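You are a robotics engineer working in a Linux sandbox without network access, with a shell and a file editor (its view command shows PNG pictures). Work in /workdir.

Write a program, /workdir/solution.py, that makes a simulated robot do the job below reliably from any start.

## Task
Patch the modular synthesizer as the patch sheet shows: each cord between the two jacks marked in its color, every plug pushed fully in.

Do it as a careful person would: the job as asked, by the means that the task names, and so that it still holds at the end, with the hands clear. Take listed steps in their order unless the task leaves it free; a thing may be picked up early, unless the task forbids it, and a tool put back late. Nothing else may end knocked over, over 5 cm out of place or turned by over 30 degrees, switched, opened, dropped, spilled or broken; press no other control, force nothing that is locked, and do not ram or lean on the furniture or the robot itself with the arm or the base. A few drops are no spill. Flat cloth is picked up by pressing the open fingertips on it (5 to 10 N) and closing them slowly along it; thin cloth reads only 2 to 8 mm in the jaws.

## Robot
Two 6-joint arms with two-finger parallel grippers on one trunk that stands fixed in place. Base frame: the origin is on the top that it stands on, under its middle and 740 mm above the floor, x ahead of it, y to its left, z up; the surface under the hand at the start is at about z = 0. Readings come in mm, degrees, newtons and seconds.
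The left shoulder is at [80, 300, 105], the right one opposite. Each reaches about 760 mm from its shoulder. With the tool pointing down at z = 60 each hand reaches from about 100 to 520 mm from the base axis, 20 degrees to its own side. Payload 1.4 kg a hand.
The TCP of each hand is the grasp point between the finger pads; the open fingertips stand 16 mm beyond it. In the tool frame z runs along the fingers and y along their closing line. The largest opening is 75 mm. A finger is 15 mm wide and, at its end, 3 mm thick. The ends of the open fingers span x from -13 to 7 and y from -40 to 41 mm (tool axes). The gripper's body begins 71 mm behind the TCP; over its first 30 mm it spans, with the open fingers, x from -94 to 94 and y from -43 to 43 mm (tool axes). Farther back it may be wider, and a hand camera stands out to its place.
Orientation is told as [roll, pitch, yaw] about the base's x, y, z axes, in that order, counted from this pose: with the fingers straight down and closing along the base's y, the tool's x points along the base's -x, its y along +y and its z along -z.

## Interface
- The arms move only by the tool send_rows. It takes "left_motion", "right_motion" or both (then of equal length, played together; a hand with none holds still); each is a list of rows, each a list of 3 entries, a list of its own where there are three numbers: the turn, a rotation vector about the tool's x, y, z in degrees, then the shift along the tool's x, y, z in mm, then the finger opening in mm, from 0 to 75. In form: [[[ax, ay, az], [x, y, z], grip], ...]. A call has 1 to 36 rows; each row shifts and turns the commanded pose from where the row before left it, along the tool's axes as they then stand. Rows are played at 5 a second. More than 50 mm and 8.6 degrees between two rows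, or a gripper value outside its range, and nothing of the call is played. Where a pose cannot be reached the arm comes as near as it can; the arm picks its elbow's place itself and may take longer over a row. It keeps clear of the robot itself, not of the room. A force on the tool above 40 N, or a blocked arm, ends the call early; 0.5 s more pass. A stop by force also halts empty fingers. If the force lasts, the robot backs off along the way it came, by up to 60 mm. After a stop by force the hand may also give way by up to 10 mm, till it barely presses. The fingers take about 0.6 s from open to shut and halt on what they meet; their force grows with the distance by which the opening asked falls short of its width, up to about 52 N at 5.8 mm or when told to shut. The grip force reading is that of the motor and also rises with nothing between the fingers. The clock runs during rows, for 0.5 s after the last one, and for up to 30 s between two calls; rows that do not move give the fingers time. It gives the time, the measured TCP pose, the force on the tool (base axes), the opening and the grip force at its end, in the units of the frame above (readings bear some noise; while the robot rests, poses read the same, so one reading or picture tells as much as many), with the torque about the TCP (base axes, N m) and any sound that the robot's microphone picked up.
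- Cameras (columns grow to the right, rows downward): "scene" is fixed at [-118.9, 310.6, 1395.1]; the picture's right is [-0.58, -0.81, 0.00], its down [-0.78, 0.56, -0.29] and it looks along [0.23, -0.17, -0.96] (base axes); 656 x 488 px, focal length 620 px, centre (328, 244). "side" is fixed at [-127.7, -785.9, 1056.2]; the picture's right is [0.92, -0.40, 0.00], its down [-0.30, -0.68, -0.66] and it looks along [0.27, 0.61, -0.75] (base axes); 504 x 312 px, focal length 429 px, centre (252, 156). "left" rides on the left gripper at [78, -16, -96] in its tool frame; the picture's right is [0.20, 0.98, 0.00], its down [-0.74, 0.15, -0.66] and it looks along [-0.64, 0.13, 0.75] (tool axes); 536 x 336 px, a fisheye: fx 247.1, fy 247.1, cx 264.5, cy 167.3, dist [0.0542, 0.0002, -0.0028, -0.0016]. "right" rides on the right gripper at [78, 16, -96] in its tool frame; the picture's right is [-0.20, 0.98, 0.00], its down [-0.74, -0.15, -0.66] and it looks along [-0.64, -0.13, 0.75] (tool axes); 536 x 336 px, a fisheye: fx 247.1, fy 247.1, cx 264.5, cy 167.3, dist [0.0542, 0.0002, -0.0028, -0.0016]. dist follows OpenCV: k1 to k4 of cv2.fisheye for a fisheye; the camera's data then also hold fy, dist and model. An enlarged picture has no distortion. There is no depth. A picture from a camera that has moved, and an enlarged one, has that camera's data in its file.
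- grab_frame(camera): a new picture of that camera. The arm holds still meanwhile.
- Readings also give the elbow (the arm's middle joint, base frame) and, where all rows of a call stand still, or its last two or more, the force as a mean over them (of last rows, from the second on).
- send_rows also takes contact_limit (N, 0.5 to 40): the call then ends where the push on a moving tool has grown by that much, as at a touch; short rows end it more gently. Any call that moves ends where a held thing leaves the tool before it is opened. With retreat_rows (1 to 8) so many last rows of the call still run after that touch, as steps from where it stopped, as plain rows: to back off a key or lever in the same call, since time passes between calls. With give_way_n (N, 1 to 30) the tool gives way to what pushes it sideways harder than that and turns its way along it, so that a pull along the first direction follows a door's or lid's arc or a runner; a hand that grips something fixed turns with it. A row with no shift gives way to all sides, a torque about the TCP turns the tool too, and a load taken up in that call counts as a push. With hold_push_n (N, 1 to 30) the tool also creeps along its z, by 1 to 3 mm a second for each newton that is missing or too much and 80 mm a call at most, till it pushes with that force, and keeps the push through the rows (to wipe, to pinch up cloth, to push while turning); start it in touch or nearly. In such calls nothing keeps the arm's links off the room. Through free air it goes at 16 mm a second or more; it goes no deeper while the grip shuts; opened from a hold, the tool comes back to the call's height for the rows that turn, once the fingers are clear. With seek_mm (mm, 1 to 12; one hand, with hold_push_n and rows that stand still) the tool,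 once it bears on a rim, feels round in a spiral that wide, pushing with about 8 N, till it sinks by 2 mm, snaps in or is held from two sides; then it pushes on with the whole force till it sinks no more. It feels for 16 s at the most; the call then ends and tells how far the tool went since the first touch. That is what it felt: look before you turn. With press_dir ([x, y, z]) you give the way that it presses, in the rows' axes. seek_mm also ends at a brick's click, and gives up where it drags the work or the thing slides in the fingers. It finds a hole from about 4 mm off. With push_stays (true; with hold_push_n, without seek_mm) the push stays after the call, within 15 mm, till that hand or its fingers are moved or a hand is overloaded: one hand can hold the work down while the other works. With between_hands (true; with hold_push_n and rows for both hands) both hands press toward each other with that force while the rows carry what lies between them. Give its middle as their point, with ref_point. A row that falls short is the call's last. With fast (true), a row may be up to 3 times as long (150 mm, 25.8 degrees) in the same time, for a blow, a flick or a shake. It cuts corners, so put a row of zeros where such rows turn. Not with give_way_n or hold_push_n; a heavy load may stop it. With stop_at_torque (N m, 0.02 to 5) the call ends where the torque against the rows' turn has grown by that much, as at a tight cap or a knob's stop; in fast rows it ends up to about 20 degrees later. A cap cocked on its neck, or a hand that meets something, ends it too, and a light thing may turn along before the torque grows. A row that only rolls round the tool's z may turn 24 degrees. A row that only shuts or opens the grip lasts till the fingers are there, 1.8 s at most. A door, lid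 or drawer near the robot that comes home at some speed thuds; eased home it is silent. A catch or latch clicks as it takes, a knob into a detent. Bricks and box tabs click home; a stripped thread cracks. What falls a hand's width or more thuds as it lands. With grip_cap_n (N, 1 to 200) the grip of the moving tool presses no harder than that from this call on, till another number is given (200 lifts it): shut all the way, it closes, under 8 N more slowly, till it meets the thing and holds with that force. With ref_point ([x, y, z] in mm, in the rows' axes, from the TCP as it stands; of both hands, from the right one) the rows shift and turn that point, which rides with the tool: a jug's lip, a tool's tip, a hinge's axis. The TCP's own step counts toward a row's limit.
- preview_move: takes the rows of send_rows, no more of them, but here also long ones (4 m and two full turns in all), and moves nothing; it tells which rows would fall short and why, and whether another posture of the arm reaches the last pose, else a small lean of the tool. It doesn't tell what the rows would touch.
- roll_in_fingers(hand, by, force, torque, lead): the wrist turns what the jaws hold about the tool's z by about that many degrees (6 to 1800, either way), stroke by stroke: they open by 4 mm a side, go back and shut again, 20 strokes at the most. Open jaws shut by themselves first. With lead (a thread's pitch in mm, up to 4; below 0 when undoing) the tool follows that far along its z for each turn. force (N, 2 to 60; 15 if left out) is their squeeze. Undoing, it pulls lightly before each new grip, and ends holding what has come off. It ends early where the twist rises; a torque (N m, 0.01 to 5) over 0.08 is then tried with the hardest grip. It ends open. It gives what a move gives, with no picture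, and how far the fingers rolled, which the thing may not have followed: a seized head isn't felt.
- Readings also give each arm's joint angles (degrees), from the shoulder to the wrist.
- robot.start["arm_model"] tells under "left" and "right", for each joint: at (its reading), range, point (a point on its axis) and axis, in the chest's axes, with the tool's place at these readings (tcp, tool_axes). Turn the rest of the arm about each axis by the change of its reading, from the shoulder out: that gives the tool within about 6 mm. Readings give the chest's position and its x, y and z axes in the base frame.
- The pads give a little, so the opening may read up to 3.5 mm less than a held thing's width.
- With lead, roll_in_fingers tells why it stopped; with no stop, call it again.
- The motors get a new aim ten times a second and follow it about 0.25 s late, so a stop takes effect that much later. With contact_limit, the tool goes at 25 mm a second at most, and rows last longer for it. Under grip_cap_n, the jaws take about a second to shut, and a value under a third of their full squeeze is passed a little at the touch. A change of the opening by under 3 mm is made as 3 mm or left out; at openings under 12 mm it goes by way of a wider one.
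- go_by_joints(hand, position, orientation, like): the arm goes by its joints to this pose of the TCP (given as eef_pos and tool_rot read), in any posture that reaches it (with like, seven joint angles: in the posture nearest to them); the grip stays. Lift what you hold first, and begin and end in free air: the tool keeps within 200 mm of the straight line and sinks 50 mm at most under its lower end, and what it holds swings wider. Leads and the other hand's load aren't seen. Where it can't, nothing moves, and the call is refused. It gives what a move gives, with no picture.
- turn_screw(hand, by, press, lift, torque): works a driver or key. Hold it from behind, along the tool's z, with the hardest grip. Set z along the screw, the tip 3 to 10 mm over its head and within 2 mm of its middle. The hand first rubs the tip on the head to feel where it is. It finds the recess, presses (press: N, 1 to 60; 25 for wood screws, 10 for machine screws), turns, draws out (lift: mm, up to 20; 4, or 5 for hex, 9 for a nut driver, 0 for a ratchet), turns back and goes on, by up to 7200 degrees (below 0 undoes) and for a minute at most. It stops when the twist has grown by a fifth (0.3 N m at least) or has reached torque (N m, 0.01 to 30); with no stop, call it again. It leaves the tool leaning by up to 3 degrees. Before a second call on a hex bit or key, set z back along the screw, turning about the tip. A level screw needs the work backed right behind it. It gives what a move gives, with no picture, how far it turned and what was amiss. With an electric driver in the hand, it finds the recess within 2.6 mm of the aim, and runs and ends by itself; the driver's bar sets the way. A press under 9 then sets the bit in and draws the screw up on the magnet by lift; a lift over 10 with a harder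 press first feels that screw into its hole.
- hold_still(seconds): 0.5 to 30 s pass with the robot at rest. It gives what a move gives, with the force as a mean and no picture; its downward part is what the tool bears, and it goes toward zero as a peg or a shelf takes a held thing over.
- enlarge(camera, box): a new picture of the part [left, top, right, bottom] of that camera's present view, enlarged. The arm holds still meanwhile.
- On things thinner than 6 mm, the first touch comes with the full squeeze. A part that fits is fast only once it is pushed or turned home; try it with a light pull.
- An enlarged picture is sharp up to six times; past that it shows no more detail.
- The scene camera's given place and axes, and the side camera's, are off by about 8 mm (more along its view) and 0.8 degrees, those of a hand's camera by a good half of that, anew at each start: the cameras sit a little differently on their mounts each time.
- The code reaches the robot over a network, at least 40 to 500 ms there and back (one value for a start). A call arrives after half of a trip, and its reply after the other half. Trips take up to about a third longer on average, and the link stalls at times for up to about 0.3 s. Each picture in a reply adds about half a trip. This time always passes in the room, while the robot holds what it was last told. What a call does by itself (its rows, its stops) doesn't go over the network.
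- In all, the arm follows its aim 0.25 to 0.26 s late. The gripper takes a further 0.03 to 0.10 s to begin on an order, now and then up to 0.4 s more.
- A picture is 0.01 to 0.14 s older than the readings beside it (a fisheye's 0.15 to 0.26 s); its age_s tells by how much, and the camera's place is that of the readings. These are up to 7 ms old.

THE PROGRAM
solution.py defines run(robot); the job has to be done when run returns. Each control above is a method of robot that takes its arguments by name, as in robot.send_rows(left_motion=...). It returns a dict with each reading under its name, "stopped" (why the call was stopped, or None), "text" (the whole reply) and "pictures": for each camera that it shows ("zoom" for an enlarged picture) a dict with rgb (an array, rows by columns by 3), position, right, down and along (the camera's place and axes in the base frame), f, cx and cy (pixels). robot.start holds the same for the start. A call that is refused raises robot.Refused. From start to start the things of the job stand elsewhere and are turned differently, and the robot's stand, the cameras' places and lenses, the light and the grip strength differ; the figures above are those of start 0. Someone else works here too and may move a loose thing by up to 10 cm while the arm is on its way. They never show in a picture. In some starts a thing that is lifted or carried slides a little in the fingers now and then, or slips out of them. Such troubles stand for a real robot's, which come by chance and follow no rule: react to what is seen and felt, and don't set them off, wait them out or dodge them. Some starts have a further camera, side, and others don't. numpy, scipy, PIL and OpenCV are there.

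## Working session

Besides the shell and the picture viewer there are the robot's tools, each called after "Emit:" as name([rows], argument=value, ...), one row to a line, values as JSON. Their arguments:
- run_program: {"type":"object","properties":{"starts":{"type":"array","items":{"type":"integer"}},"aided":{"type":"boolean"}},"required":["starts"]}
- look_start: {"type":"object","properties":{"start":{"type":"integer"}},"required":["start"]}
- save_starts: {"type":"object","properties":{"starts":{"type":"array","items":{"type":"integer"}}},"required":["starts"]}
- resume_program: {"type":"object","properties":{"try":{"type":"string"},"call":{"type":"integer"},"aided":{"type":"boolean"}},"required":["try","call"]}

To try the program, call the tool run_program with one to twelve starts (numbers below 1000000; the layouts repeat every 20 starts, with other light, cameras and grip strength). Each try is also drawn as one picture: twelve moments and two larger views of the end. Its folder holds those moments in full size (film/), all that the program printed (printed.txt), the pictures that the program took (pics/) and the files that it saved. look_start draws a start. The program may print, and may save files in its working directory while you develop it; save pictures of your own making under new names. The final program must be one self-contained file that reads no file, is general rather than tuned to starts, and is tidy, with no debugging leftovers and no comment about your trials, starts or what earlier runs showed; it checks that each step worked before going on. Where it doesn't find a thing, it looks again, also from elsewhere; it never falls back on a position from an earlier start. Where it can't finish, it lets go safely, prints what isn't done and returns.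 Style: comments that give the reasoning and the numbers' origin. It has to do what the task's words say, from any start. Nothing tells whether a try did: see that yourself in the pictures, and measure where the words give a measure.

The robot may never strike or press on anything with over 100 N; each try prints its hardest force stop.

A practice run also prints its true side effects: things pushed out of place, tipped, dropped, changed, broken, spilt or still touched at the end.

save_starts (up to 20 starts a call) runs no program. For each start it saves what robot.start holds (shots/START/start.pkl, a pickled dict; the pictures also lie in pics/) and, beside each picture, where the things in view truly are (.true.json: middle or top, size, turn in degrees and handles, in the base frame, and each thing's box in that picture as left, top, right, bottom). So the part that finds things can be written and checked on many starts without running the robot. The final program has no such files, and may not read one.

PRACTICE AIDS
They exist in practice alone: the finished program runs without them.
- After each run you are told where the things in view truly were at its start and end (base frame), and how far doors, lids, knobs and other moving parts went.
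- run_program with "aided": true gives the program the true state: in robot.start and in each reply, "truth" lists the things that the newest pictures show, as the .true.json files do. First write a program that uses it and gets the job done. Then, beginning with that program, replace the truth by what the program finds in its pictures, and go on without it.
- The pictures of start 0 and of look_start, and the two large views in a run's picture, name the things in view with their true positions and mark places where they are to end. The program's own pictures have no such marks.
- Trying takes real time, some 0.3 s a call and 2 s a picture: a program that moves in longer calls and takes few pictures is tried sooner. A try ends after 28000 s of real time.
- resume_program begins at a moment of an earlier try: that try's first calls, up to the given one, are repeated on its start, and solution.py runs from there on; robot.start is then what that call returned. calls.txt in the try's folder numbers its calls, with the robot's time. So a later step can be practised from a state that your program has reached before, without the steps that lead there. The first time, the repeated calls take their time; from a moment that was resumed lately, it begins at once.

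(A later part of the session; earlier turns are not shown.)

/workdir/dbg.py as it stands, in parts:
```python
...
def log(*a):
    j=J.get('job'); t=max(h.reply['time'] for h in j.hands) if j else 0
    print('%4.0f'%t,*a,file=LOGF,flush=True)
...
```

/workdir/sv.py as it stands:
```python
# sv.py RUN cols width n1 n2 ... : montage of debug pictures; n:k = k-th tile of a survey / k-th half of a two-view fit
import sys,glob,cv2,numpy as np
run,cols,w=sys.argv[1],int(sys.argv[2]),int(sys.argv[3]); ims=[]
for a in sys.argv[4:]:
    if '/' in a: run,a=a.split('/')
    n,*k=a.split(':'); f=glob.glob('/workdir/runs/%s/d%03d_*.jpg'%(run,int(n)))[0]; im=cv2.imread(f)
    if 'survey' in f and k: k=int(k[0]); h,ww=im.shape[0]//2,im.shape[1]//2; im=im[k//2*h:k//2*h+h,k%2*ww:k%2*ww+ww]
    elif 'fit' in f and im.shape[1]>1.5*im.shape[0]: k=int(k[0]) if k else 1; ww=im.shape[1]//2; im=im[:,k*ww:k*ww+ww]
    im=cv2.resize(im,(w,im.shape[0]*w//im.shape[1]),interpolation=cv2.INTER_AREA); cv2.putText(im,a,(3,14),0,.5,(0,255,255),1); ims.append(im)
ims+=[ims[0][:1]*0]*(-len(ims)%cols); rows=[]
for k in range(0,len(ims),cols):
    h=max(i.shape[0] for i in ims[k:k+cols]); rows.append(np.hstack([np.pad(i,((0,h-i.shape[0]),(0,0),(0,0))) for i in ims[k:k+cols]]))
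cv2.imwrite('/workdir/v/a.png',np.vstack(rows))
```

```bash
cd /workdir; cat > lg.sh <<'E'
#!/bin/sh
# compact log: lg.sh RUN FROM TO [extra grep -v pattern]
awk -v a=${2:-0} -v b=${3:-99999} '$1>=a && $1<=b' /workdir/runs/$1/log.txt | grep -v "settle\|picked\|TEXT\|^ *[0-9]*  *fit\|[0-9]>-*[0-9]*$\|${4:-zzzz}" | sed -e 's/  */ /g; s/\[ /[/g; s/ real [0-9]*//; s/Trying again: //; s/ w1[23]\.[0-9]//; s/pushed 14 n[0-9]/e/; s/pushed 33.5 /P/; s/\. /  /g; s/\.\]/]/g; s/^ //; s/; the commanded.*//; s/the [a-z]* arm stopped (stopped//; s/ (the readings.*//; s/ -*[0-9],-*[0-9] a/ a/; s/ s0\.[12][0-9] a-*[0-9]*//; s/back -*0\.[0-9]* [0-9]*$/b0/; s/in az/az/; s/ r-*[0-9]* z/ z/g; s/ a6[67] s0.00//' | awk '{t=$1; $1=""; if($2=="SURVEY") {$2=""; printf "\n%s%s",t,$0} else printf "|%s",substr($0,2)} END{print ""}'
E
sh lg.sh 024_start315 | cut -c1-520; for r in 303 308 311 315 317; do tail -1 runs/024_start$r/log.txt; done
```

```text
|cal [6, 5] [249 235.3 61 ]
111  1 12/12 r[9 -345 -45] az179 z11 r[9 -305 -45] az178 z11|pick r|held 4 [-2 9] a30|held 5 [-3 14] a70 s0.34 a30 T[1]/2|enter 15|b0|t0.6|t-0.3|t-0.6|t-0.4|t-0.0|t0.1|t0.2|t-0.3|missed: the plug did not find back jack 8|held 7 [-3 15] a69 s0.33 a71 T[1]/2|enter 15|b0|t1.2|t8.6|e 16.0|az 190
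320  9 11/11 r[71 -274 -45] az224 z11|pick l|held 12 [-6 11] a11|held 13 [-10 15] a60 s0.33 a11 T[11]/8|enter 0|b0|t3.4|t7.1|e 6.2|e 8.7|e 15.3|b0|az 141|e 16.3|Pn4 28.0 snap|b0|SEATED 0
489  17 10/10|reach 15|back 12.0 18|took l [-2 5] az 180|enter 10|back -1.75 19|t2.9|t8.8|e 9.7|e 16.1|az 210|Pn4 28.8 snap|b0|SEATED 10
596  21 10/10 y[9 225 -45] az178 z9 y[9 265 -45] az174 z8|pick l|held 24 [-4 11] a26|held 25 [-8 16] a66 T[2]/2|enter 1|b0|t3.7|t1.8|t-0.2|t9.5|e 10.0|e 15.8|az 250|Pn4 28.7 snap|b0|SEATED 1
750  28 9/9 y[65 234 -45] az156 z9|pick l|held 31 [-2 11] a-4 s0.32 a1|held 32 [-7 14] a68 T[0]/1|enter 12|b0|t1.0|t10.5|e 15.5|b0|az 180|e 16.9|Pn3 28.3 snap|b0|SEATED 12
885  36 8/8 g[9 345 -45] az178 z9 g[9 306 -45] az176 z9|pick l|held 39 [-4 9] a31|held 40 [-5 12] a70 T[2]/3|enter 8|b0|t2.5|t-0.1|t-0.1|t9.7|e 12.1|e 16.2|az 160
1026  42 7/7 g[85 286 -45] az120 z9|pick l|held 45 [-3 10] a2|held 46 [-7 13] a61 T[7]/6|enter 15|b0|t1.8|t-0.0|t0.1|t8.2|e 8.8|e 17.0|az 180|Pn4 27.8 snap|b0|SEATED 15
1181  49 6/6|reach 8|back 12.0 50|took l [-2 5] az 160|enter 4|heard pop|back 1.5 51|t1.9|t8.8|e 9.3|e 16.9|az 190|Pn3 28.3 snap|b0|SEATED 4|inspect 0|back None 53|back None 54|back None 55|GONE 0
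1309  56 7/7 r[33 -36 7] az358 z12|pick l back|held 59 [-3 9] 0,-180 a-179 s0.00 w9.9 a-179|!! the red plug is not in the fingers as it should be 60|lay left r[10 260 -45] az160 r0|heard pop|!! the left arm stopped (fell short) 61|PANEL MOVED [243.7 287.2 61 ]|inspect 10|no bearings|back None 62|no bearings|back None 63|no bearings|back None 64|GONE 10|inspect 1|no bearings|back None 65|no bearings|back None 66|no bearings|back None 67|GONE 1|inspect 12|back None 68|back None 69|back None 70|GONE 12|inspect 15|no b
1478  77 11/12 r[41 53 7] az46 z9 r[41 170 7] az100 z2|pick l|close 79 r[80 194 -46] az135 z-5 r[44 216 -45] az340 z-2 r[68 168 6] az43 z-5 r[67 166 7] az217 z-3|close 80|!! the red plug is not as it was seen 81
1520  82 11/12 r[40 53 7] az44 z9 r[42 172 6] az257 z1|pick l|!! the red plug cannot be taken like this 84
1555  85 12/12 r[38 59 7] az34 z9 r[48 158 -8] az254 z5|pick l back|held 88 [-1 8] 2,180 a-177 s0.13 w14.1 a179|lay left r[10 260 -45] az160 r0|!! in row 16 (left hand): the held thing left the tool
1624  90 12/12 r[37 69 7] az29 z11 r[26 65 7] az22 z6|pick l back|!! the red plug cannot be taken like this 92
1665  93 11/12 r[40 72 0] az26 z13 r[42 172 7] az254 z4|pick l|close 95 r[51 155 7] az312 z1 r[49 157 8] az122 z-1 r[22 241 -45] az320 z-3 r[48 157 7] az122 z-1 r[47 154 7] az278 z-1|close 96 r[48 154 7] az271 z4 r[47 169 7] az105 z-1 r[20 242 -45] az340 z-6|!! the red plug is not as it was seen 97
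1702  98 11/12 y[-14 223 -45] az306 z5|close 99 y[200 307 -46] az41 z-3 y[95 268 -45] az66 z2 y[201 311 -46] az256 z-5|pick l|close 101 y[-33 195 -45] az75 z-3|close 102 y[2 206 -45] az248 z-4 y[6 205 -45] az28 z-4 y[16 231 -45] az170 z-3|!! the yellow plug is not as it was seen 103
1750  104 12/12 y[95 268 -45] az66 z2 y[-28 153 8] az52 z1|pick l back|close 106 y[-35 171 -45] az94 z6 y[-33 172 -45] az315 z-6 y[159 248 -46] az244 z-2 y[110 269 -45] az214 z-2 y[117 232 -44] az183 z-2|close 107 y[-38 166 -45] az68 z-2 y[-38 167 -44] az272 z1 y[86 301 -45] az195 z-3 y[8 194 7] az69 z6 y[54 271 -45] az264 z-1|!! the yellow plug is not as it was seen 108
1790  109 12/12 y[8 194 7] az69 z6 y[-35 171 -45] az94 z6|pick l back|close 111 y[101 237 -45] az58 z-4 y[28 219 -45] az147 z-1 y[44 234 -45] az157 z-1 y[43 231 -45] az7 z1 y[-35 166 -45] az95 z10|close 112 y[70 247 -45] az246 z3 y[31 232 -45] az105 z2 y[30 237 -45] az324 z-4|!! in row 7 (left hand): the force on the tool passed its limit at 42 N
1854  115 12/12 y[-14 227 -45] az121 z2 y[-28 152 7] az56 z0|pick l|close 117|close 118 y[-26 144 -45] az104 z5|!! the yellow plug is not as it was seen 119
1901  120 12/12 y[-26 144 -45] az104 z5 y[-28 152 7] az56 z1|pick l back|close 122 y[-36 172 -45] az94 z3 y[-35 154 -45] az266 z-2 y[101 245 -45] az198 z-5|close 123 y[-37 165 -45] az294 z-2 y[-41 163 -45] az62 z-3 y[16 250 -45] az257 z-4 y[18 258 -45] az85 z-0|!! the yellow plug is not as it was seen 124
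1941  125 12/12 y[-26 144 -45] az104 z5 y[-36 172 -45] az94 z3|!! a yellow plug cannot be reached 126
1941  127 12/12 o[120 -420 -45] az192 z8 o[129 -459 -45] az194 z7|pick r|held 130 [-4 7] a30|held 131 [-3 7] a25 s0.33 a30 T[43]/42|held 132 [-3 7] a24 T[44]/43|held 133 [-3 7] a25 T[43]/42|held 134 [-3 7] a25 T[44]/42|!! the orange plug would not go into back jack 8 135|lay right o[110 -380 -45] az180 r0
2127  136 12/12 o[125 -371 -45] az133 z6 o[106 -383 -45] az184 z5|pick r|held 139 [-3 9] a32 s0.00 w0.0 a32|!! the orange plug is not in the fingers as it should be 140
2189  141 12/12 o[105 -380 -45] az186 z7 o[127 -360 -45] az137 z5|pick r|held 144 [-6 14] a12|held 145 [-6 14] a10 s0.27 w11.8 a12 T[57]/55|held 146 [-6 15] a6 s0.27 w11.8 a10 T[60]/61|held 147 [-6 15] a9 s0.27 w11.8 a6 T[60]/58|!! in row 4 (right hand): the held thing left the tool
2349  149 12/12 o[203 -420 -45] az286 z8 o[288 -120 -45] az119 z8|pick l|held 152 [1 8] a-4|held 153 [-4 8] a29 T[64]/37|held 154 [-8 9] a56 T[65]/12|enter 15|no bearings|b0|t15.8|missed: the tip is not where it was seen|held 156 [-7 9] a44 T[65]/24|held 157 [-9 12] a44 T[65]/23|!! the orange plug would not go into back jack 8 158|lay left o[160 -380 -45] az200 r0
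2544  159 12/12 o[183 -373 -45] az195 z8 o[242 -384 -45] az193 z7|pick r|held 162 [-7 10] a29|held 163 [-4 8] a20 s0.32 a29 T[48]/47|held 164 [-4 7] a21 s0.35 a20 T[46]/44|held 165 [-4 7] a20 s0.35 a21 T[46]/44|held 166 [-4 7] a21 s0.35 a20 T[46]/44|!! the orange plug would not go into back jack 8 167|lay right o[160 -340 -45] az180 r0
2717  168 12/12 o[160 -341 -45] az177 z8 o[234 -358 -45] az181 z6|pick r|held 171 [-3 8] a31 s0.30 a41|held 172 [-3 9] a27 s0.32 a31 T[41]/40|held 173 [-4 8] a27 s0.32 a27 T[41]/39|held 174 [-3 9] a27 s0.31 a27 T[41]/40|held 175 [-3 9] a27 s0.32 a27 T[42]/40|!! the orange plug would not go into back jack 8 176|lay right o[160 -400 -45] az180 r0
2890  177 12/12 g[30 121 7] az132 z3 g[43 -60 7] az258 z1|pick l|close 179|close 180 g[0 73 7] az101 z5|!! the green plug is not as it was seen 181
2939  182 12/12 g[0 73 7] az101 z5 g[44 -60 7] az257 z0|pick l|close 184 g[51 101 7] az162 z-2|close 185 g[53 106 7] az296 z-2 g[76 78 7] az147 z-4|!! the green plug is not as it was seen 186
2985  187 12/12 g[0 73 7] az101 z5 g[44 -60 7] az257 z1|pick l|close 189 g[9 71 7] az153 z0 g[13 70 7] az312 z-3 g[50 99 6] az156 z-3|close 190 g[8 72 7] az142 z-1 g[49 102 7] az293 z-2 g[14 71 7] az294 z-6|!! the green plug is not as it was seen 191
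3033  192 12/12 g[9 71 7] az153 z0 g[44 -60 7] az256 z1|pick l|close 194 g[8 70 7] az153 z-1 g[49 102 7] az287 z-1 g[49 96 7] az158 z-5|close 195 g[5 73 7] az161 z-3 g[31 75 7] az3 z-2|!! in row 4 (left hand): the force on the tool passed its limit at 44 N
3083  198 12/12 g[29 123 7] az131 z3 g[3 70 7] az213 z1|pick l|close 200 g[3 71 5] az245 z4 g[4 75 7] az64 z-1|close 201 g[1 73 7] az232 z-3|held 203 [-3 9] a15 s0.00 w0.8 a15|!! the green plug is not in the fingers as it should be 204
3149  205 12/12 g[32 134 8] az90 z2 g[1 71 7] az218 z0|pick l|close 207 g[8 66 7] az214 z-2 g[40 95 8] az255 z-6|close 208 g[0 74 7] az244 z-2 g[1 72 7] az30 z-4|!! the green plug is not as it was seen 209
3193  210 12/12 b[-77 366 -45] az191 z11 b[-67 327 -45] az192 z10|pick l|held 213 [-2 9] a37|held 214 [-5 15] a68 T[1]/0|enter 0|no bearings|b0|t2.7|t-0.1|t0.5|t-0.1|t0.1|t-0.3|t0.1|t8.4|e 10.0|e 17.2|az 180
3374  216 11/11 b[45 312 -45] az173 z11|pick l|!! in row 1 (left hand): the force on the tool passed its limit at 40 N
3435  220 11/11 b[44 312 -45] az173 z11|pick l|!! in row 5 (left hand): the force on the tool passed its limit at 40 N
3480  223 11/11 b[45 312 -45] az173 z10|pick l|held 226 [-3 9] a37 s0.00 w0.0 a37|!! the blue plug is not in the fingers as it should be 227
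3546  228 11/11 b[45 311 -45] az172 z11|DRAW OUT blue|reach 0|no bearings|back None 229|took l [-1 7] az 181|lay left b[60 280 -45] az180 r0
3624  230 12/12 b[-3 322 -45] az200 z10 b[57 308 -45] az295 z-1|pick l|close 232 b[66 280 -45] az142 z3|close 233 b[76 285 -45] az154 z0 b[9 321 -45] az217 z-1|!! the blue plug is not as it was seen 234
3663  235 12/12 b[-3 322 -45] az201 z10 b[66 280 -45] az142 z3|pick l|close 237|close 238|!! the blue plug is not as it was seen 239
3710  240 12/12 b[61 361 -45] az295 z10 b[-7 342 -45] az183 z8|pick l|close 242 b[-6 346 -45] az185 z3 b[-7 345 -46] az359 z-2|close 243 b[-12 347 -45] az183 z3 b[-10 348 -45] az11 z-3|held 245 [2 11] a8|held 246 [-4 15] a71 T[1]/2|enter 8|no bearings|b0|t3.6|t1.6|t2.8|t2.7|t2.6|t2.2|t2.0|t-3.4|missed: the plug did not find back jack 1|held 248 [-1 10] a73 T[3]/4|enter 8|no bearings|b0|t-1.3|t0.1|t-1.7|t-0.6|t-0.4|t-0.7|t-0.8|t-0.8|missed: the plug did not find back jack 1|held 250 [-4 15] a71 T[5]/4|enter 8|no bea
4046  253 12/12 b[15 412 -45] az205 z10 b[158 297 -45] az62 z7|pick l|held 256 [-3 12] a-3|held 257 [-6 14] a-0 T[67]/67|held 258 [-10 13] a66 T[2]/1|enter 8|no bearings|b0|t-2.8|t4.2|e -25.4|e -38.2|e 1.7|e 32.8|b0|az 179
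4230  261 10/11 b[189 202 -45] az1 z10|pick l back|held 264 [3 10] 1,179 a179|!! the blue plug was not taken as it should be 265|lay left b[60 260 -45] az160 r0|PANEL MOVED [243.8 288.7 61 ]
4317  266 10/11 b[32 281 -46] az128 z10|pick l|close 268|close 269|!! the blue plug is not as it was seen 270
4359  271 10/11 b[50 298 -45] az106 z8|pick l|close 273|close 274|!! the blue plug is not as it was seen 275
4406  276 10/11 b[50 298 -46] az106 z8|DRAW OUT blue|reach 8|no bearings|back None 277|grip w=15.6 az 190|grip w=14.8 az 191|grip w=14.8 az 191|!! the blue plug in back jack 1 was not gripped 278
4486  279 11/11 b[50 298 -45] az108 z7|pick l|close 281|close 282 b[76 248 -45] az90 z-3|!! the blue plug is not as it was seen 283
4533  284 11/11 b[57 286 -45] az300 z-2|pick l|close 286 b[59 275 -45] az121 z1 b[60 269 -44] az117 z5 b[61 267 -45] az303 z-0 b[62 271 -45] az323 z2|close 287 b[62 278 -45] az118 z5 b[70 262 -45] az322 z-0 b[64 270 -44] az114 z4 b[64 280 -45] az343 z0|!! the blue plug is not as it was seen 288
4570  289 11/11 p[82 -266 -45] az191 z9 p[92 -304 -45] az193 z7|pick l|held 292 [-4 9] a38|held 293 [-8 16] a25 T[]/42|held 294 [-8 17] a25 T[]/42|held 295 [-8 17] a25 T[]/42|held 296 [-8 17] a24 T[]/43|!! the purple plug would not go into front jack 7 297|lay left p[110 -340 -45] az180 r0
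4741  298 11/11 p[104 -307 -45] az154 z6 p[129 -323 -45] az199 z5|pick l|held 301 [2 15] a6|held 302 [-3 19] a9 T[]/58|held 303 [-3 20] a9 T[]/58|held 304 [-3 20] a9 T[]/58|held 305 [-3 20] a6 T[]/61|!! the purple plug would not go into front jack 7 306|lay left p[110 -260 -45] az160 r0
4929  307 11/11 p[174 -302 -45] az174 z9 p[111 -264 -45] az143 z8|pick l|held 310 [2 11] a28|held 311 [1 17] a17 T[]/50|held 312 [1 17] a11 T[]/56|held 313 [0 17] a11 T[]/55|held 314 [1 17] a11 T[]/56|!! the purple plug would not go into front jack 7 315|lay left p[110 -340 -45] az180 r0
5107  316 10/11 p[162 -265 -45] az166 z9 p[124 -338 -45] az148 z9|pick l|held 319 [-3 9] a2 s0.00 w2.7 a2|!! the purple plug is not in the fingers as it should be 320
5176  321 11/11 p[161 -265 -45] az165 z9 p[123 -338 -45] az149 z7|pick l|held 324 [6 12] a4|!! the purple plug was not taken as it should be 325|lay left p[110 -280 -45] az160 r0
5260  326 11/11 p[119 -276 -45] az165 z8 p[112 -344 -45] az203 z8|pick l|held 329 [-3 9] a19 s0.00 w16.3 a19|!! the purple plug is not in the fingers as it should be 330|lay left p[60 -320 -45] az200 r0
5343  331 11/11 b[48 298 -45] az114 z8|pick l|close 333|close 334 b[81 257 -45] az99 z7|!! the blue plug is not as it was seen 335
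5388  336 11/11 b[81 257 -45] az99 z7|DRAW OUT blue|reach 8|no bearings|back None 337|took l [-3 -7] az 129|heard pop|lay left b[60 340 -45] az180 r0
5470  338 11/12 b[81 257 -45] az99 z7 b[49 298 -45] az114 z14|pick l|close 340 b[95 247 -45] az161 z-2|close 341 b[84 254 -45] az98 z4|!! the blue plug is not as it was seen 342
5516  343 11/12 b[81 257 -45] az99 z7 b[-46 130 -45] az105 z4|pick l back|held 346 [2 6] 0,180 a164|lay left b[110 320 -45] az140 r0
5592  347 12/12 b[109 324 -45] az148 z9 b[80 308 -45] az133 z0|pick l|!! in row 4 (left hand): the held thing left the tool
5657  351 10/12 b[111 325 -45] az146 z13 b[84 322 -45] az121 z8|pick l|held 354 [-3 9] a65 s0.00 w0.8 a65|!! the blue plug is not in the fingers as it should be 355
5724  356 10/12 b[111 325 -45] az145 z11 b[65 306 -45] az172 z-2|pick l|!! in row 1 (left hand): the force on the tool passed its limit at 40 N
5783  360 12/12 b[111 325 -45] az146 z11 b[85 300 -45] az337 z2|pick l|close 362 b[119 322 -46] az147 z10 b[96 263 -45] az290 z-2 b[95 269 -45] az93 z-4|close 363 b[116 321 -46] az145 z10 b[82 298 -45] az141 z-3 b[83 293 -45] az6 z-5 b[99 278 -45] az86 z-2|!! the blue plug is not as it was seen 364
5821  365 11/12 b[116 321 -46] az145 z10 b[96 263 -45] az290 z-2|pick l|close 367 b[75 293 -45] az346 z4 b[77 293 -45] az191 z-4 b[91 274 -45] az282 z-6|close 368 b[117 314 -46] az138 z9 b[81 297 -45] az276 z-4 b[100 280 -45] az309 z-2|!! the blue plug is not as it was seen 369
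5856  370 11/12 b[116 321 -46] az145 z10 b[75 293 -45] az346 z4|pick l|close 372 b[121 321 -46] az147 z11 b[75 289 -45] az158 z4 b[76 289 -45] az158 z4 b[120 321 -46] az313 z-5 b[101 261 -45] az291 z-2|close 373 b[117 321 -46] az145 z10 b[73 294 -45] az169 z8 b[74 294 -45] az170 z7 b[74 293 -45] az344 z-5 b[73 294 -45] az344 z-5|!! the blue plug is not as it was seen 374
5892  375 11/12 r[-5 240 -45] az218 z7 r[37 323 -45] az347 z1|pick l|held 378 [-3 9] a10 s0.00 w2.7 a10|!! the red plug is not in the fingers as it should be 379
5948  380 12/12 r[-4 238 -45] az210 z7 r[-241 -325 -45] az26 z1|pick l|held 383 [-3 9] a23 s0.00 w28.1 a23|!! the red plug is not in the fingers as it should be 384|lay left r[10 -300 -45] az60 r0
6030  385 12/12 r[-5 239 -45] az213 z7 r[25 277 -45] az258 z0|pick l|held 388 [-3 9] a19 s0.00 w9.9 a19|!! the red plug is not in the fingers as it should be 389|lay left r[10 360 -45] az140 r0|heard pop|!! the left arm stopped (fell short) 390
6096  391 11/12 r[-26 241 -45] az111 z4 r[11 307 -45] az281 z4|pick l|close 393 r[40 289 -45] az194 z-2|close 394 r[32 198 -45] az127 z3|!! the red plug is not as it was seen 395
6142  396 12/12 r[-15 247 -45] az204 z10 r[32 198 -45] az127 z3|pick l|!! in row 3 (left hand): the force on the tool passed its limit at 40 N|!! Not done: red in front jack 1, red in back jack 3, yellow in front jack 2, yellow in back jack 5, blue in front jack 3, blue in back jack 7, purple in front jack 4, purple in front jack 7, green in front jack 5, green in back jack 8, orange in front jack 6, orange in back jack 4 400|END seated 0 previews 229
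2402 END seated 12 previews 48 real 2661
5368 END seated 12 previews 116 real 6316
4160 END seated 12 previews 227 real 4868
6187 END seated 0 previews 229 real 7456
2137 END seated 12 previews 80 real 2510
```

```bash
cd /workdir; for r in 303 317; do echo == $r; sh lg.sh 024_start$r | cut -c1-420; done
```

```text
== 303
|cal [6, 6] [258.1 133 61 ]
111  1 12/12 r[9 -345 -45] az179 z11 r[9 -305 -45] az179 z11|pick r|held 4 [-4 8] a19|held 5 [-7 12] a66 s0.33 a19 T[1]/1|enter 15|b0|t2.5|t8.5|e 10.5|e 17.2|az 180
230  7 11/11 r[44 -292 -45] az240 z11|pick r|held 10 [-3 4] a16 s0.31 a17|held 11 [-7 10] a66 T[5]/5|enter 4|b0|t1.2|t9.6|e 16.7|az 200
347  13 10/10|reach 15|back 11.5 14|took l [-1 6] az 181|enter 0|back 1.0 15|t2.6|t8.1|e 8.0|e 15.5|az 210|Pn3 27.0 snap|b0|SEATED 0
454  17 10/10|reach 4|back 12.25 18|took l [-3 9] az 180|enter 10|b0|t1.3|t10.9|e 13.3|e 17.4|az 180|Pn4 29.4 snap|b0|SEATED 10
558  21 10/10 y[10 265 -45] az180 z10 y[10 225 -45] az175 z10|pick l|held 24 [-3 11] a31 s0.34 a29|held 25 [-5 13] a68 s0.32 a31 T[0]/0|enter 1|b0|t1.6|t9.6|e 14.2|e 17.5|az 201|Pn5 29.9 snap|b0|SEATED 1
686  28 9/9 y[67 226 -45] az160 z10|pick l|held 31 [-3 10] a7 s0.34 a9|held 32 [-6 13] a62 s0.31 a7 T[5]/4|enter 12|back -1.25 33|t2.7|t-0.1|t-0.4|t8.5|e 8.7|e 17.2|az 180|Pn3 28.4 snap|b0|SEATED 12
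837  35 8/8 g[10 345 -45] az174 z9 g[9 305 -45] az176 z9|pick l|close 37 g[5 347 -45] az176 z11 g[5 307 -45] az178 z0|close 38 g[4 346 -45] az177 z11 g[4 306 -45] az177 z1 g[4 306 -45] az6 z-3|held 40 [-4 11] a26|held 41 [-5 13] a67 s0.30 a26 T[0]/0|enter 8|back 2.0 42|t2.1|t10.1|e 12.4|e 16.6|az 200
956  43 7/7 g[64 251 -45] az141 z10|pick l|held 46 [-5 13] a-11|held 47 [-8 12] a73 T[7]/7|enter 15|back 1.25 48|t2.5|t8.5|e 15.9|az 180|Pn3 28.3 snap|b0|SEATED 15
1087  50 6/6|reach 8|back 12.0 51|took l [-3 6] a65 s0.00 az 200|enter 4|b0|t1.5|t-0.1|t-0.2|t10.1|e 15.0|b0|az 180|e 15.6|Pn4 28.5 snap|b0|SEATED 4
1201  55 6/6 o[9 -425 -45] az178 z9 o[9 -385 -45] az179 z8|pick r|held 58 [-5 10] a18|held 59 [-8 14] a68 T[1]/1|enter 5|b0|t3.3|t8.9|e 10.3|e 18.1|az 190|Pn3 28.4 snap|b0|SEATED 5
1338  62 5/5 o[146 -245 -45] az267 z9|pick l|!! the orange plug cannot be taken like this 64
1380  65 5/5 o[145 -244 -47] az267 z10|pick r|held 68 [-5 12] a-7|held 69 [-8 18] a64 T[2]/3|enter 14|b0|t4.9|t-0.1|t0.3|t8.3|e 11.4|e 16.8|az 179
1525  71 4/4|reach 14|back 12.0 72|took l [-2 7] az 180|enter 11|b0|t2.9|t0.2|t-0.1|t10.2|e 13.8|e 17.0|az 180|Pn3 28.6 snap|b0|SEATED 11
1637  75 4/4 b[10 425 -45] az174 z11 b[10 385 -45] az177 z10|pick l|held 78 [-4 10] a28 s0.30 a29|held 79 [-6 13] a68 s0.34 a28 T[1]/0|enter 2|back 1.25 80|t2.6|t8.5|e 13.1|e 16.5|az 179|Pn2 23.2|back 4.75 81|!! the plug is not home in front jack 3 82
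1762  83 3/3 b[121 286 -45] az105 z12|pick l|held 86 [-5 9] a8 s0.30 a9|held 87 [-9 12] a68 s0.31 a8 T[2]/1|enter 14|b0|t4.2|t-1.0|t-0.3|t9.5|e 10.0|e 16.3|az 180|Pn3 28.3 snap|b0|SEATED 14
1918  90 2/2|reach 2|back 5.25 91|Pn3 30.3 snap|b0|SEATED 2
1967  93 2/2 p[8 -225 -45] az184 z9 p[9 -265 -45] az178 z9|pick r|held 96 [-5 12] a26 s0.30 a27|held 97 [-8 13] a66 T[]/1|enter 6|back -1.5 98|t0.9|t9.4|e 16.2|az 180|Pn3 28.1 snap|b0|SEATED 6
2092  100 1/1 p[48 -231 -45] az194 z8|pick l|held 103 [-3 11] a-3 s0.30 a-1|held 104 [-7 15] a66 T[]/2|enter 3|b0|t2.8|t-0.4|t-0.2|t9.2|e 13.6|e 17.0|az 180|Pn3 28.9 snap|b0|SEATED 3
2251  107 0/0|inspect 0|b0|inspect 1|inspect 2|b0|inspect 10|b0|inspect 3|b0|inspect 11|b0|inspect 4|b0|inspect 12|b0|inspect 5|b0|inspect 6|b0|inspect 14|b0|inspect 15|b0|!! All cords are patched and all plugs are home 119|END seated 12 previews 48
== 317
|cal [6, 6] [233.1 66.5 61 ]
122  1 12/12 r[9 -346 -45] az184 z10 r[8 -305 -45] az180 z10|pick r|held 4 [-7 9] a31|held 5 [-7 9] a69 s0.32 a31 T[3]/3|enter 15|b0|t2.8|t0.9|t0.5|t-0.4|t9.9|e 11.9|e 16.6|az 180
239  7 11/11 r[86 -269 -45] az231 z11|pick r|held 10 [-4 8] a13 s0.30 a12|held 11 [-9 14] a65 T[1]/2|enter 10|back -3.75 12|missed: the plug has slid in the fingers|held 13 [-6 15] a66 T[2]/1|enter 10|back 3.5 14|missed: the plug has slid in the fingers|held 15 [-6 10] a66 T[3]/2|enter 10|b0|t1.7|t1.2|t0.0|t8.9|e 16.0|az 220|Pn4 30.6 snap|b0|SEATED 10
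418  18 10/10|reach 15|back 13.0 19|!! the plug did not come out of back jack 8 20
469  21 10/10|reach 15|back 13.0 22|!! in row 6 (left hand): the arm was blocked|lay left r[205 90 -45] az100 r0
535  24 11/11 r[196 97 -45] az244 z12|pick l|held 27 [-4 11] a29 s0.36 a31|held 28 [-7 14] a63 T[6]/4|enter 0|b0|t1.1|t8.5|e 9.0|e 16.1|az 230|Pn4 28.8 snap|b0|SEATED 0
663  31 10/10 y[9 225 -45] az177 z9 y[9 264 -45] az182 z8|pick l|held 34 [-4 9] a32 s0.32 a31|held 35 [-7 13] a67 T[2]/2|enter 1|back 1.25 36|t3.0|t9.3|e 13.3|e 16.7|az 180|Pn3 28.3 snap|b0|SEATED 1
781  38 9/9 y[83 225 -45] az161 z9|pick l|held 41 [-3 12] a2|held 42 [-5 13] a64 T[4]/2|enter 12|back 1.0 43|t0.7|t8.9|e 7.8|e 17.7|az 180|Pn3 28.8 snap|b0|SEATED 12
901  45 8/8 g[9 305 -45] az183 z8 g[9 344 -45] az179 z8|pick l|held 48 [-6 9] a31|held 49 [-11 16] a67 T[1]/1|enter 8|b0|t5.9|t9.6|e 9.7|e 17.4|az 190
1002  51 7/7 g[98 278 -45] az116 z9|pick l|held 54 [-2 10] a-11|held 55 [-5 14] a67 T[1]/0|enter 15|b0|t0.5|t9.0|e 16.7|az 180|Pn3 29.1 snap|b0|SEATED 15
1127  58 6/6|reach 8|back 10.75 59|took l [-2 6] a65 s0.00 az 190|enter 4|back 1.25 60|t1.6|t-0.2|t-0.0|t10.0|e 14.5|e 17.0|az 180|Pn3 28.7 snap|b0|SEATED 4
1228  62 6/6 o[10 -386 -45] az186 z7 o[9 -425 -45] az179 z7|pick r|held 65 [-5 10] a30|held 66 [-9 15] a70 T[3]/3|enter 7|back -1.5 67|t5.7|t9.2|e 9.4|e 17.5|az 181
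1332  68 5/5 o[96 -286 -45] az275 z8|pick r|held 71 [-1 3] a18|held 72 [-9 11] a65 T[2]/2|enter 11|back 2.0 73|t3.3|t8.8|e 11.0|e 18.5|az 190|Pn3 31.1 snap|b0|SEATED 11
1460  75 4/4|reach 7|back 10.5 76|took l [-4 6] az 183|enter 5|b0|t2.3|t-0.3|t-0.5|t8.5|e 11.7|e 16.4|az 160|Pn3 27.8 snap|b0|SEATED 5
1566  79 4/4 b[9 425 -45] az176 z9 b[9 385 -45] az183 z9|pick l|held 82 [-5 10] a29|held 83 [-8 15] a66 T[1]/0|enter 2|b0|t3.9|t10.2|e 10.1|e 16.3|az 180|Pn3 28.4 snap|b0|SEATED 2
1674  86 3/3 b[130 271 -45] az102 z9|pick l|held 89 [-3 8] a9|held 90 [-8 13] a58 s0.31 a9 T[9]/9|enter 14|b0|t3.8|t0.7|t-1.0|t7.4|e 7.1|e 15.2|back 1.25 92|az 181|e 16.5|Pn3 27.8 snap|b0|SEATED 14
1808  94 2/2 p[8 -226 -45] az181 z8 p[9 -265 -45] az181 z7|pick r|held 97 [-4 11] a29 s0.31 a28|held 98 [-7 14] a66 T[]/1|enter 6|b0|t3.4|t0.7|t0.3|t9.4|e 14.9|e 17.5|az 200|Pn3 28.9 snap|b0|SEATED 6
1938  101 1/1 p[93 -228 -45] az206 z8|pick r|held 104 [-4 14] a7 s0.31 a9|held 105 [-8 19] a64 T[]/5|enter 3|b0|t5.2|t-0.0|t0.0|t8.7|e 15.6|az 181|Pn3 28.6 snap|b0|SEATED 3
2068  108 0/0|inspect 0|no bearings|back -1.25 109|inspect 1|b0|inspect 2|b0|inspect 10|b0|inspect 3|b0|inspect 11|b0|inspect 4|b0|inspect 12|b0|inspect 5|b0|inspect 6|b0|inspect 14|b0|inspect 15|b0|!! All cords are patched and all plugs are home 121|END seated 12 previews 80
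```

```bash
cd /workdir; python3 sv.py 024_start315 3 530 49:1 50 51 52 56:1 57 59 60 61
```

```text
(no output)
```

View /workdir/v/a.png

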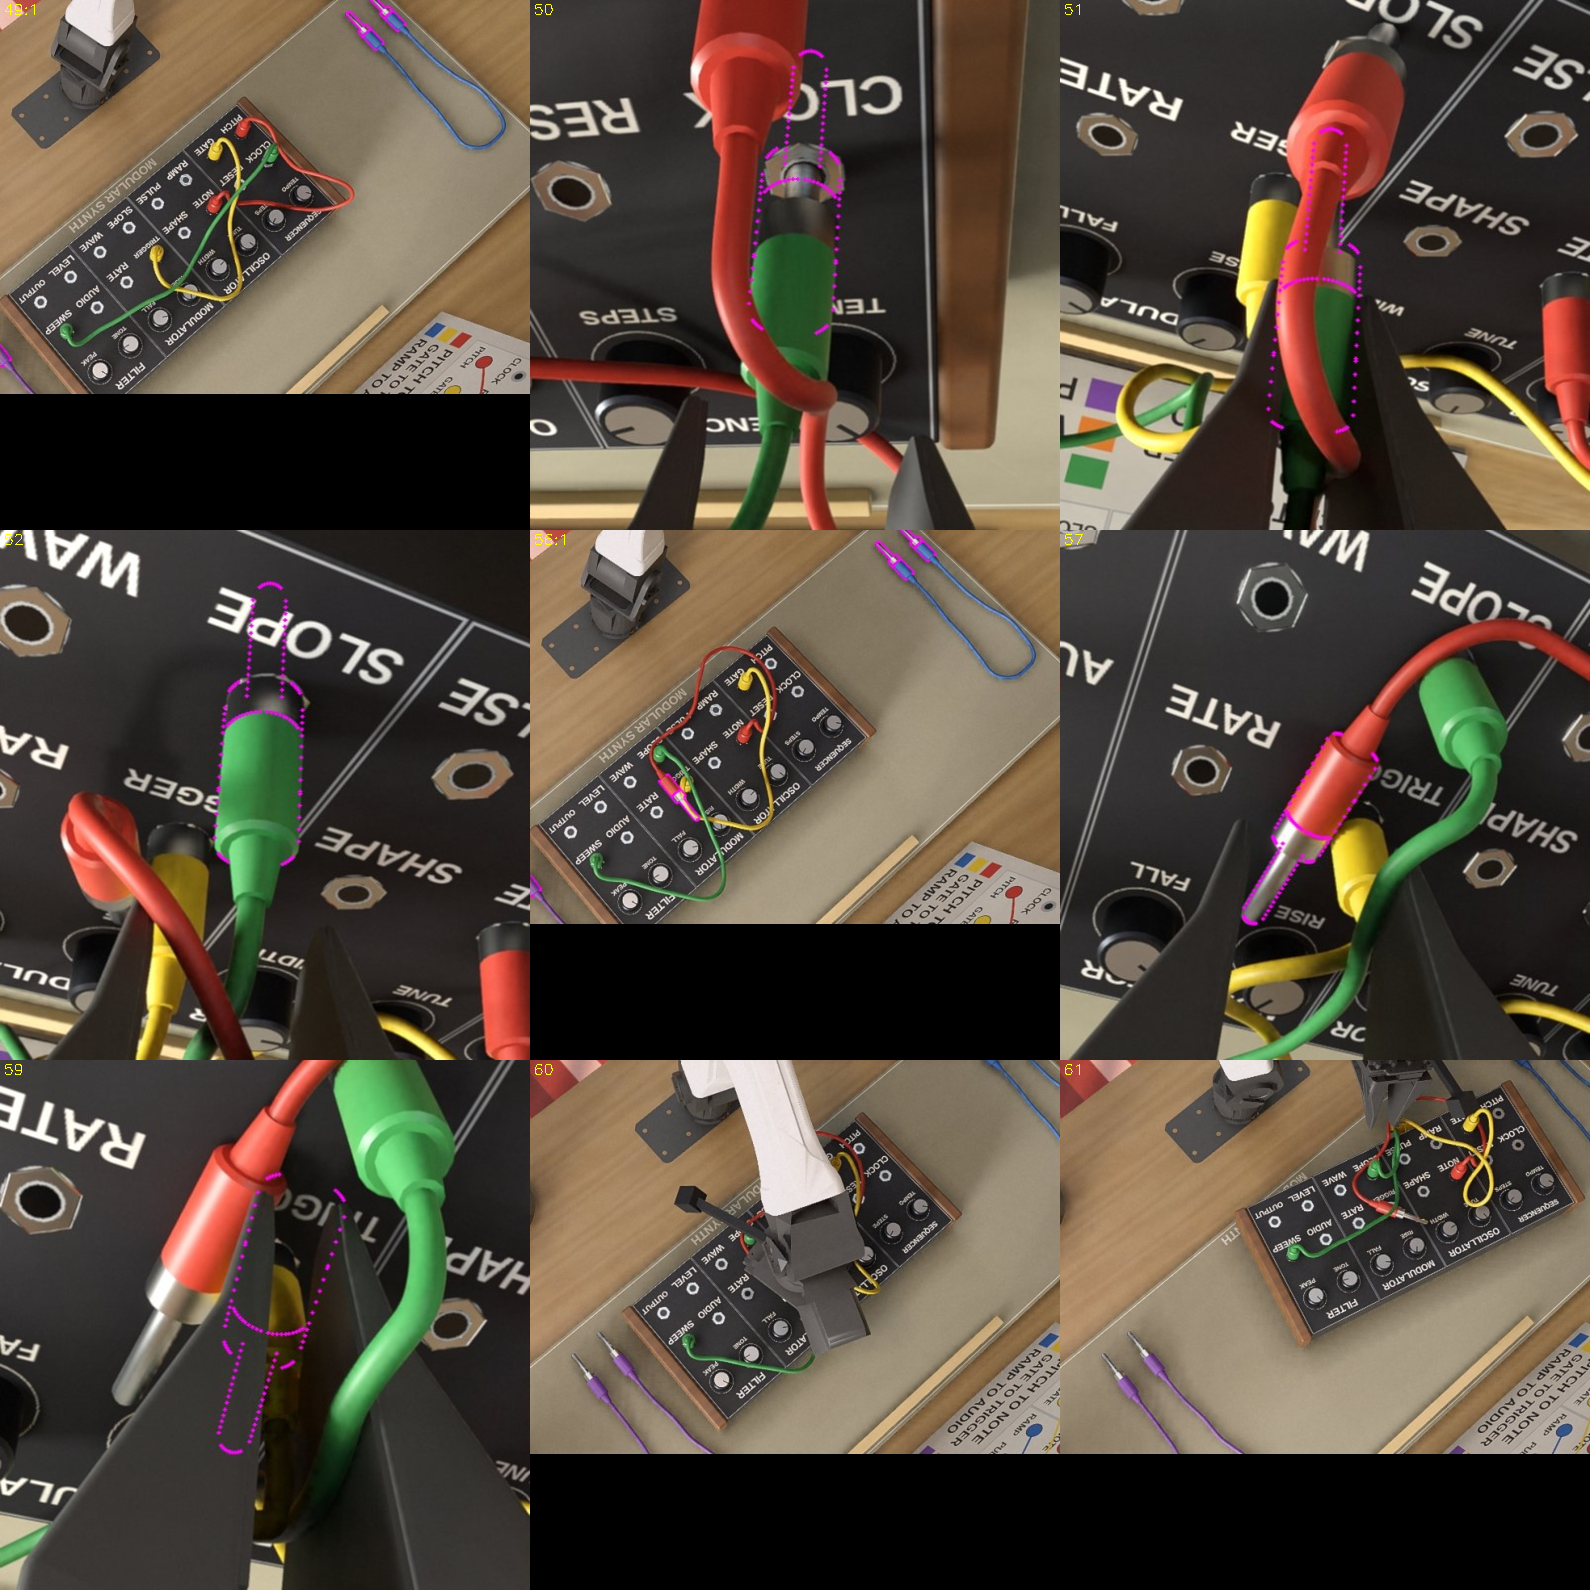

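```bash
cd /workdir; for r in 308; do echo == $r; sh lg.sh 024_start$r | sed 's/close [0-9]* [^|]*/close/g' | cut -c1-380; done
```

```text
== 308
|cal [6, 6] [264.4 178.4 61 ]
119  1 12/12 r[10 -345 -45] az180 z11 r[10 -305 -45] az179 z11|pick r|held 4 [-4 9] a28|held 5 [-5 9] a69 s0.30 a28 T[2]/3|enter 15|b0|t1.8|t7.1|e 7.0|e 12.5|e 17.1|az 180
261  7 11/11 r[93 -285 -45] az239 z12|pick r|held 10 [-4 11] a3|held 11 [-9 16] a65 s0.30 a3 T[2]/3|enter 5|b0|t4.0|t9.1|e 16.7|az 201
399  13 10/10|reach 15|back 11.25 14|took l [-2 5] az 181|enter 0|b0|t1.0|t8.1|e 7.5|e 16.2|az 140|Pn3 28.0 snap|back -1.0 16|SEATED 0
518  17 10/10|reach 5|back 12.75 18|took l [-3 5] az 180|enter 10|b0|t1.4|t10.0|e 10.5|e 17.2|az 190|Pn3 28.6 snap|b0|SEATED 10
633  21 10/10 y[10 225 -45] az177 z9 y[10 264 -45] az175 z8|pick l|held 24 [-4 12] a17|held 25 [-7 14] a66 T[1]/1|enter 1|b0|t1.8|t9.0|e 9.6|e 16.3|az 210|Pn3 28.1 snap|b0|SEATED 1
776  28 9/9 y[93 223 -45] az156 z7|pick l|held 31 [-2 13] a5 s0.30 a6|held 32 [-7 19] a58 T[9]/10|enter 12|back -1.5 33|t5.6|t6.6|e 6.1|e 5.0|e 3.5|e 12.3|e 27.6|back None 34|az 181|grip w=0.0 az 182|GONE 12|!! the yellow plug in back jack 5 was not gripped 35
937  36 9/9 y[75 -4 7] az209 z2|pick l|close|close|!! the yellow plug cannot be taken like this 40
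975  41 9/9 y[91 -7 8] az243 z8|!! a yellow plug cannot be reached 42
975  43 9/9 y[70 4 -10] az216 z2|DRAW OUT yellow|reach 1|b0|heard pop|took l [-1 6] az 210|lay left y[60 260 -45] az180 r0
1065  45 10/10 y[42 272 -45] az182 z9 y[70 4 -10] az216 z2|pick l|held 48 [-4 10] a19|held 49 [-5 12] a16 T[96]/52|held 50 [-10 13] a46 T[110]/21|held 51 [-12 17] a35 T[110]/32|held 52 [-15 20] a78 s0.09 a35 T[109]/12|enter 12|back None 53|t13.8|missed: the tip is not where it was seen|!! the yellow plug would not go into back jack 5 54|lay left y[205 30 -45] az100 r0
1265  55 9/10 y[196 44 -45] az117 z4|close|pick l|held 59 [-3 9] a29 s0.00 w0.0 a29|!! the yellow plug is not in the fingers as it should be 60
1338  61 9/10 y[196 48 -45] az116 z7|close|pick l|heard thud|held 65 [-3 9] a11 s0.00 w3.9 a11|!! the yellow plug is not in the fingers as it should be 66
1407  67 10/10 y[190 72 -45] az184 z2 y[223 62 -45] az318 z-1|pick l|held 70 [-2 12] a23|held 71 [-5 15] a77 T[8]/8|enter 12|b0|t1.8|t10.4|e 15.7|az 180|Pn6 24.5|back 4.0 73|!! the plug is not home in back jack 5 74
1556  75 9/9 y[12 -7 7] az132 z3|pick l|close|close|held 80 [7 15] a33 s0.15 w11.8 a12|!! the left arm stopped (fell short) 81
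1625  82 9/9 y[22 -10 7] az304 z3|pick l back|close 84|close|!! the yellow plug is not as it was seen 86
1668  87 9/9 b[10 385 -45] az176 z11 b[10 425 -45] az176 z10|pick l|held 90 [-2 9] a25|held 91 [-5 11] a66 T[1]/1|enter 2|back -1.25 92|t1.3|t11.4|e 15.2|b0|az 200|e 14.9|e 16.4|Pn5 27.3 snap|b0|SEATED 2
1833  95 8/8 b[55 331 -45] az91 z10|pick l|held 98 [-6 9] a31|held 99 [-11 16] a61 T[4]/7|enter 14|back 1.0 100|t5.3|t8.5|e 8.4|e 16.6|az 180|Pn3 28.1 snap|b0|SEATED 14
1992  102 7/7 o[10 -426 -45] az181 z4 o[10 -386 -45] az180 z4|pick r|held 105 [-5 10] a30|held 106 [-10 18] a64 T[1]/3|enter 7|back -4.25 107|missed: the plug has slid in the fingers|held 108 [-7 20] a60 s0.30 a64 T[4]/6|enter 7|back 1.25 109|t5.7|t0.2|t0.3|t9.1|e 9.6|e 17.6|az 170
2174  110 6/6 o[78 -268 -45] az234 z5|pick l|held 113 [-2 11] a11|held 114 [-4 12] a63 T[4]/3|enter 11|b0|t0.8|t-0.3|t0.4|t1.4|t1.4|t3.3|e 2.0|e 0.9|e -0.2|e 3.0|e 3.8|b0|missed: the plug did not go into back jack 4|held 117 [-2 9] a22 T[45]/45|held 118 [-4 11] a66 T[3]/1|enter 11|b0|t0.6|t7.4|e 6.5|e 15.4|b0|az 180|e 15.3|Pn5 28.8 snap|b0|SEATED 11
2484  122 5/5|reach 7|back 10.75 123|took l [-1 5] az 180|enter 5|b0|t1.6|t9.4|e 10.0|e 17.1|az 180|Pn3 28.8 snap|b0|SEATED 5
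2603  126 5/5 p[12 -265 -45] az180 z7 p[10 -225 -45] az178 z6|pick r|held 129 [-5 10] a25|held 130 [-7 12] a66 T[]/1|enter 6|back 1.25 131|t1.1|t9.3|e 17.0|az 180|Pn3 30.1 snap|b0|SEATED 6
2752  133 4/4 p[62 -243 -45] az205 z6|pick l|held 136 [-4 12] a-5|held 137 [-7 13] a65 T[]/3|enter 3|b0|t1.8|t9.7|e 15.4|b0|az 190|e 16.6|Pn3 28.2 snap|b0|SEATED 3
2907  141 3/3 g[10 344 -45] az172 z10 g[10 305 -45] az176 z10|pick l|held 144 [-2 10] a27|held 145 [-6 15] a66 T[0]/0|enter 9|back -1.0 146|t3.9|t0.7|t6.8|e 6.3|e 8.3|e 16.4|az 200
3062  147 2/2 g[140 258 -45] az107 z8|pick l|held 150 [-3 10] a19|held 151 [-6 12] a66 T[2]/1|enter 15|b0|t2.2|t0.0|t-0.2|t9.6|e 15.5|b0|az 180|e 16.0|Pn3 27.3 snap|b0|SEATED 15
3232  155 1/1|reach 9|back 12.25 156|took l [-2 6] az 200|enter 4|b0|t2.0|t-0.3|t-0.7|t9.2|e 12.2|e 16.4|az 179|Pn4 28.4 snap|b0|SEATED 4
3357  159 1/1 y[15 2 7] az140 z0|pick l|close|close 162|held 164 [-3 9] a-22 s0.00 w3.9 a-22|!! the yellow plug is not in the fingers as it should be 165
3415  166 1/1 y[31 -27 7] az281 z-2|DRAW OUT yellow|reach 12|back 10.75 167|heard pop|took l [-4 4] a68 s0.00 az 120|lay left y[60 300 -45] az180 r0
3488  168 2/2 y[81 328 -45] az252 z10 y[-79 174 -45] az172 z3|pick l|held 171 [-1 6] a30|held 172 [-5 9] a81 T[14]/14|enter 1|back 2.25 173|t1.5|t13.5|e 16.0|az 200|Pn3 28.1 snap|b0|SEATED 1
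3632  175 1/1 y[-93 222 -45] az132 z8|pick l|held 178 [-2 11] a-10|held 179 [-3 11] a60 T[12]/6|enter 12|back -1.0 180|t1.1|t6.2|e 6.1|e 7.3|e 6.6|e 22.0|back None 181|az 182|Pn6 32.2|back None 182|!! the plug is not home in back jack 5 183
3811  184 0/0|reach 12|back None 185|grip w=0.0 az 210|GONE 12|!! the yellow plug in back jack 5 was not gripped 186
3855  187 1/1 y[57 -7 7] az174 z7|pick l|held 190 [-3 9] a32 s0.00 w17.1 a32|!! the yellow plug is not in the fingers as it should be 191|lay left y[10 260 -45] az180 r0
3922  192 1/1 y[94 87 7] az225 z8|DRAW OUT yellow|reach 1|b0|heard pop|took l [-2 8] az 210|lay left y[60 300 -45] az180 r0
3987  194 2/2 y[11 309 -45] az7 z9 y[113 324 -45] az283 z2|pick l|held 197 [-2 10] a14|held 198 [-5 12] a70 T[0]/2|enter 1|b0|t0.3|t0.7|t4.6|e 3.0|e 2.0|e 0.4|e 4.8|e 7.9|b0|missed: the plug did not go into front jack 2|held 201 [-5 13] a19 T[50]/49|held 202 [-9 19] a63 T[3]/4|enter 1|back -1.25 203|t4.4|t8.8|e 8.0|e 17.3|az 210|Pn4 28.6 snap|b0|SEATED 1
4257  205 1/1 y[93 222 -45] az187 z6|pick l|held 208 [-3 9] a9 s0.00 w0.0 a9|!! the yellow plug is not in the fingers as it should be 209
4312  210 1/1 y[78 196 7] az273 z4|pick l|close|close|held 215 [-3 9] a12 s0.00 w0.0 a12|!! the yellow plug is not in the fingers as it should be 216
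4364  217 1/1 y[78 197 7] az274 z3|pick l|close|close|held 222 [-3 9] a4 s0.00 w3.9 a4|!! the yellow plug is not in the fingers as it should be 223
4419  224 0/1|DRAW OUT yellow|reach 1|b0|heard pop|took l [-1 7] az 210|lay left y[60 300 -45] az180 r0
4485  226 2/2 y[91 315 -45] az227 z8 y[104 300 -45] az203 z1|pick l|close|close|!! the yellow plug is not as it was seen 230
4518  231 2/2 y[92 315 -45] az228 z13 y[123 300 -45] az11 z4|pick l|held 234 [-5 12] a15|held 235 [-7 13] a63 T[5]/4|enter 1|b0|t1.2|t8.5|e 8.9|e 16.8|az 110|Pn3 28.6 snap|b0|SEATED 1
4670  238 1/1 y[143 148 7] az247 z-2|pick l|close|close|!! the yellow plug is not as it was seen 242
4706  243 1/1 y[166 184 -45] az88 z3|pick l|close|close|!! the yellow plug is not as it was seen 247
4746  248 1/1 y[152 168 -45] az109 z1|pick l|close|close|!! the yellow plug is not as it was seen 252
4785  253 1/1 y[152 167 -45] az4 z1|DRAW OUT yellow|reach 1|b0|grip w=16.8 az 210|grip w=16.8 az 210|grip w=16.5 az 210|!! the yellow plug in front jack 2 was not gripped 255
4862  256 1/1 y[152 167 -45] az4 z1|pick l back|close|close|!! the yellow plug is not as it was seen 260
4904  261 1/1 y[142 142 7] az118 z3|pick l|close|close|!! the yellow plug is not as it was seen 265
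4941  266 1/1 y[178 149 -45] az324 z6|pick l back|held 269 [-2 8] -0,-180 a-163|lay left y[10 320 -45] az140 r0
5021  270 1/1 y[-43 278 -45] az186 z9|pick l|held 273 [-7 10] a28|held 274 [-7 13] a71 T[4]/2|enter 12|back 2.5 275|t2.6|t-0.4|t-0.4|t10.3|e 15.1|b0|az 180|e 15.7|Pn3 27.0 snap|back -1.75 277|SEATED 12
5188  278 0/0|inspect 0|inspect 1|b0|inspect 2|b0|inspect 10|b0|inspect 3|b0|inspect 11|b0|inspect 4|b0|inspect 12|b0|inspect 5|b0|inspect 6|b0|inspect 14|b0|inspect 15|b0|!! All cords are patched and all plugs are home 290|END seated 12 previews 116
```

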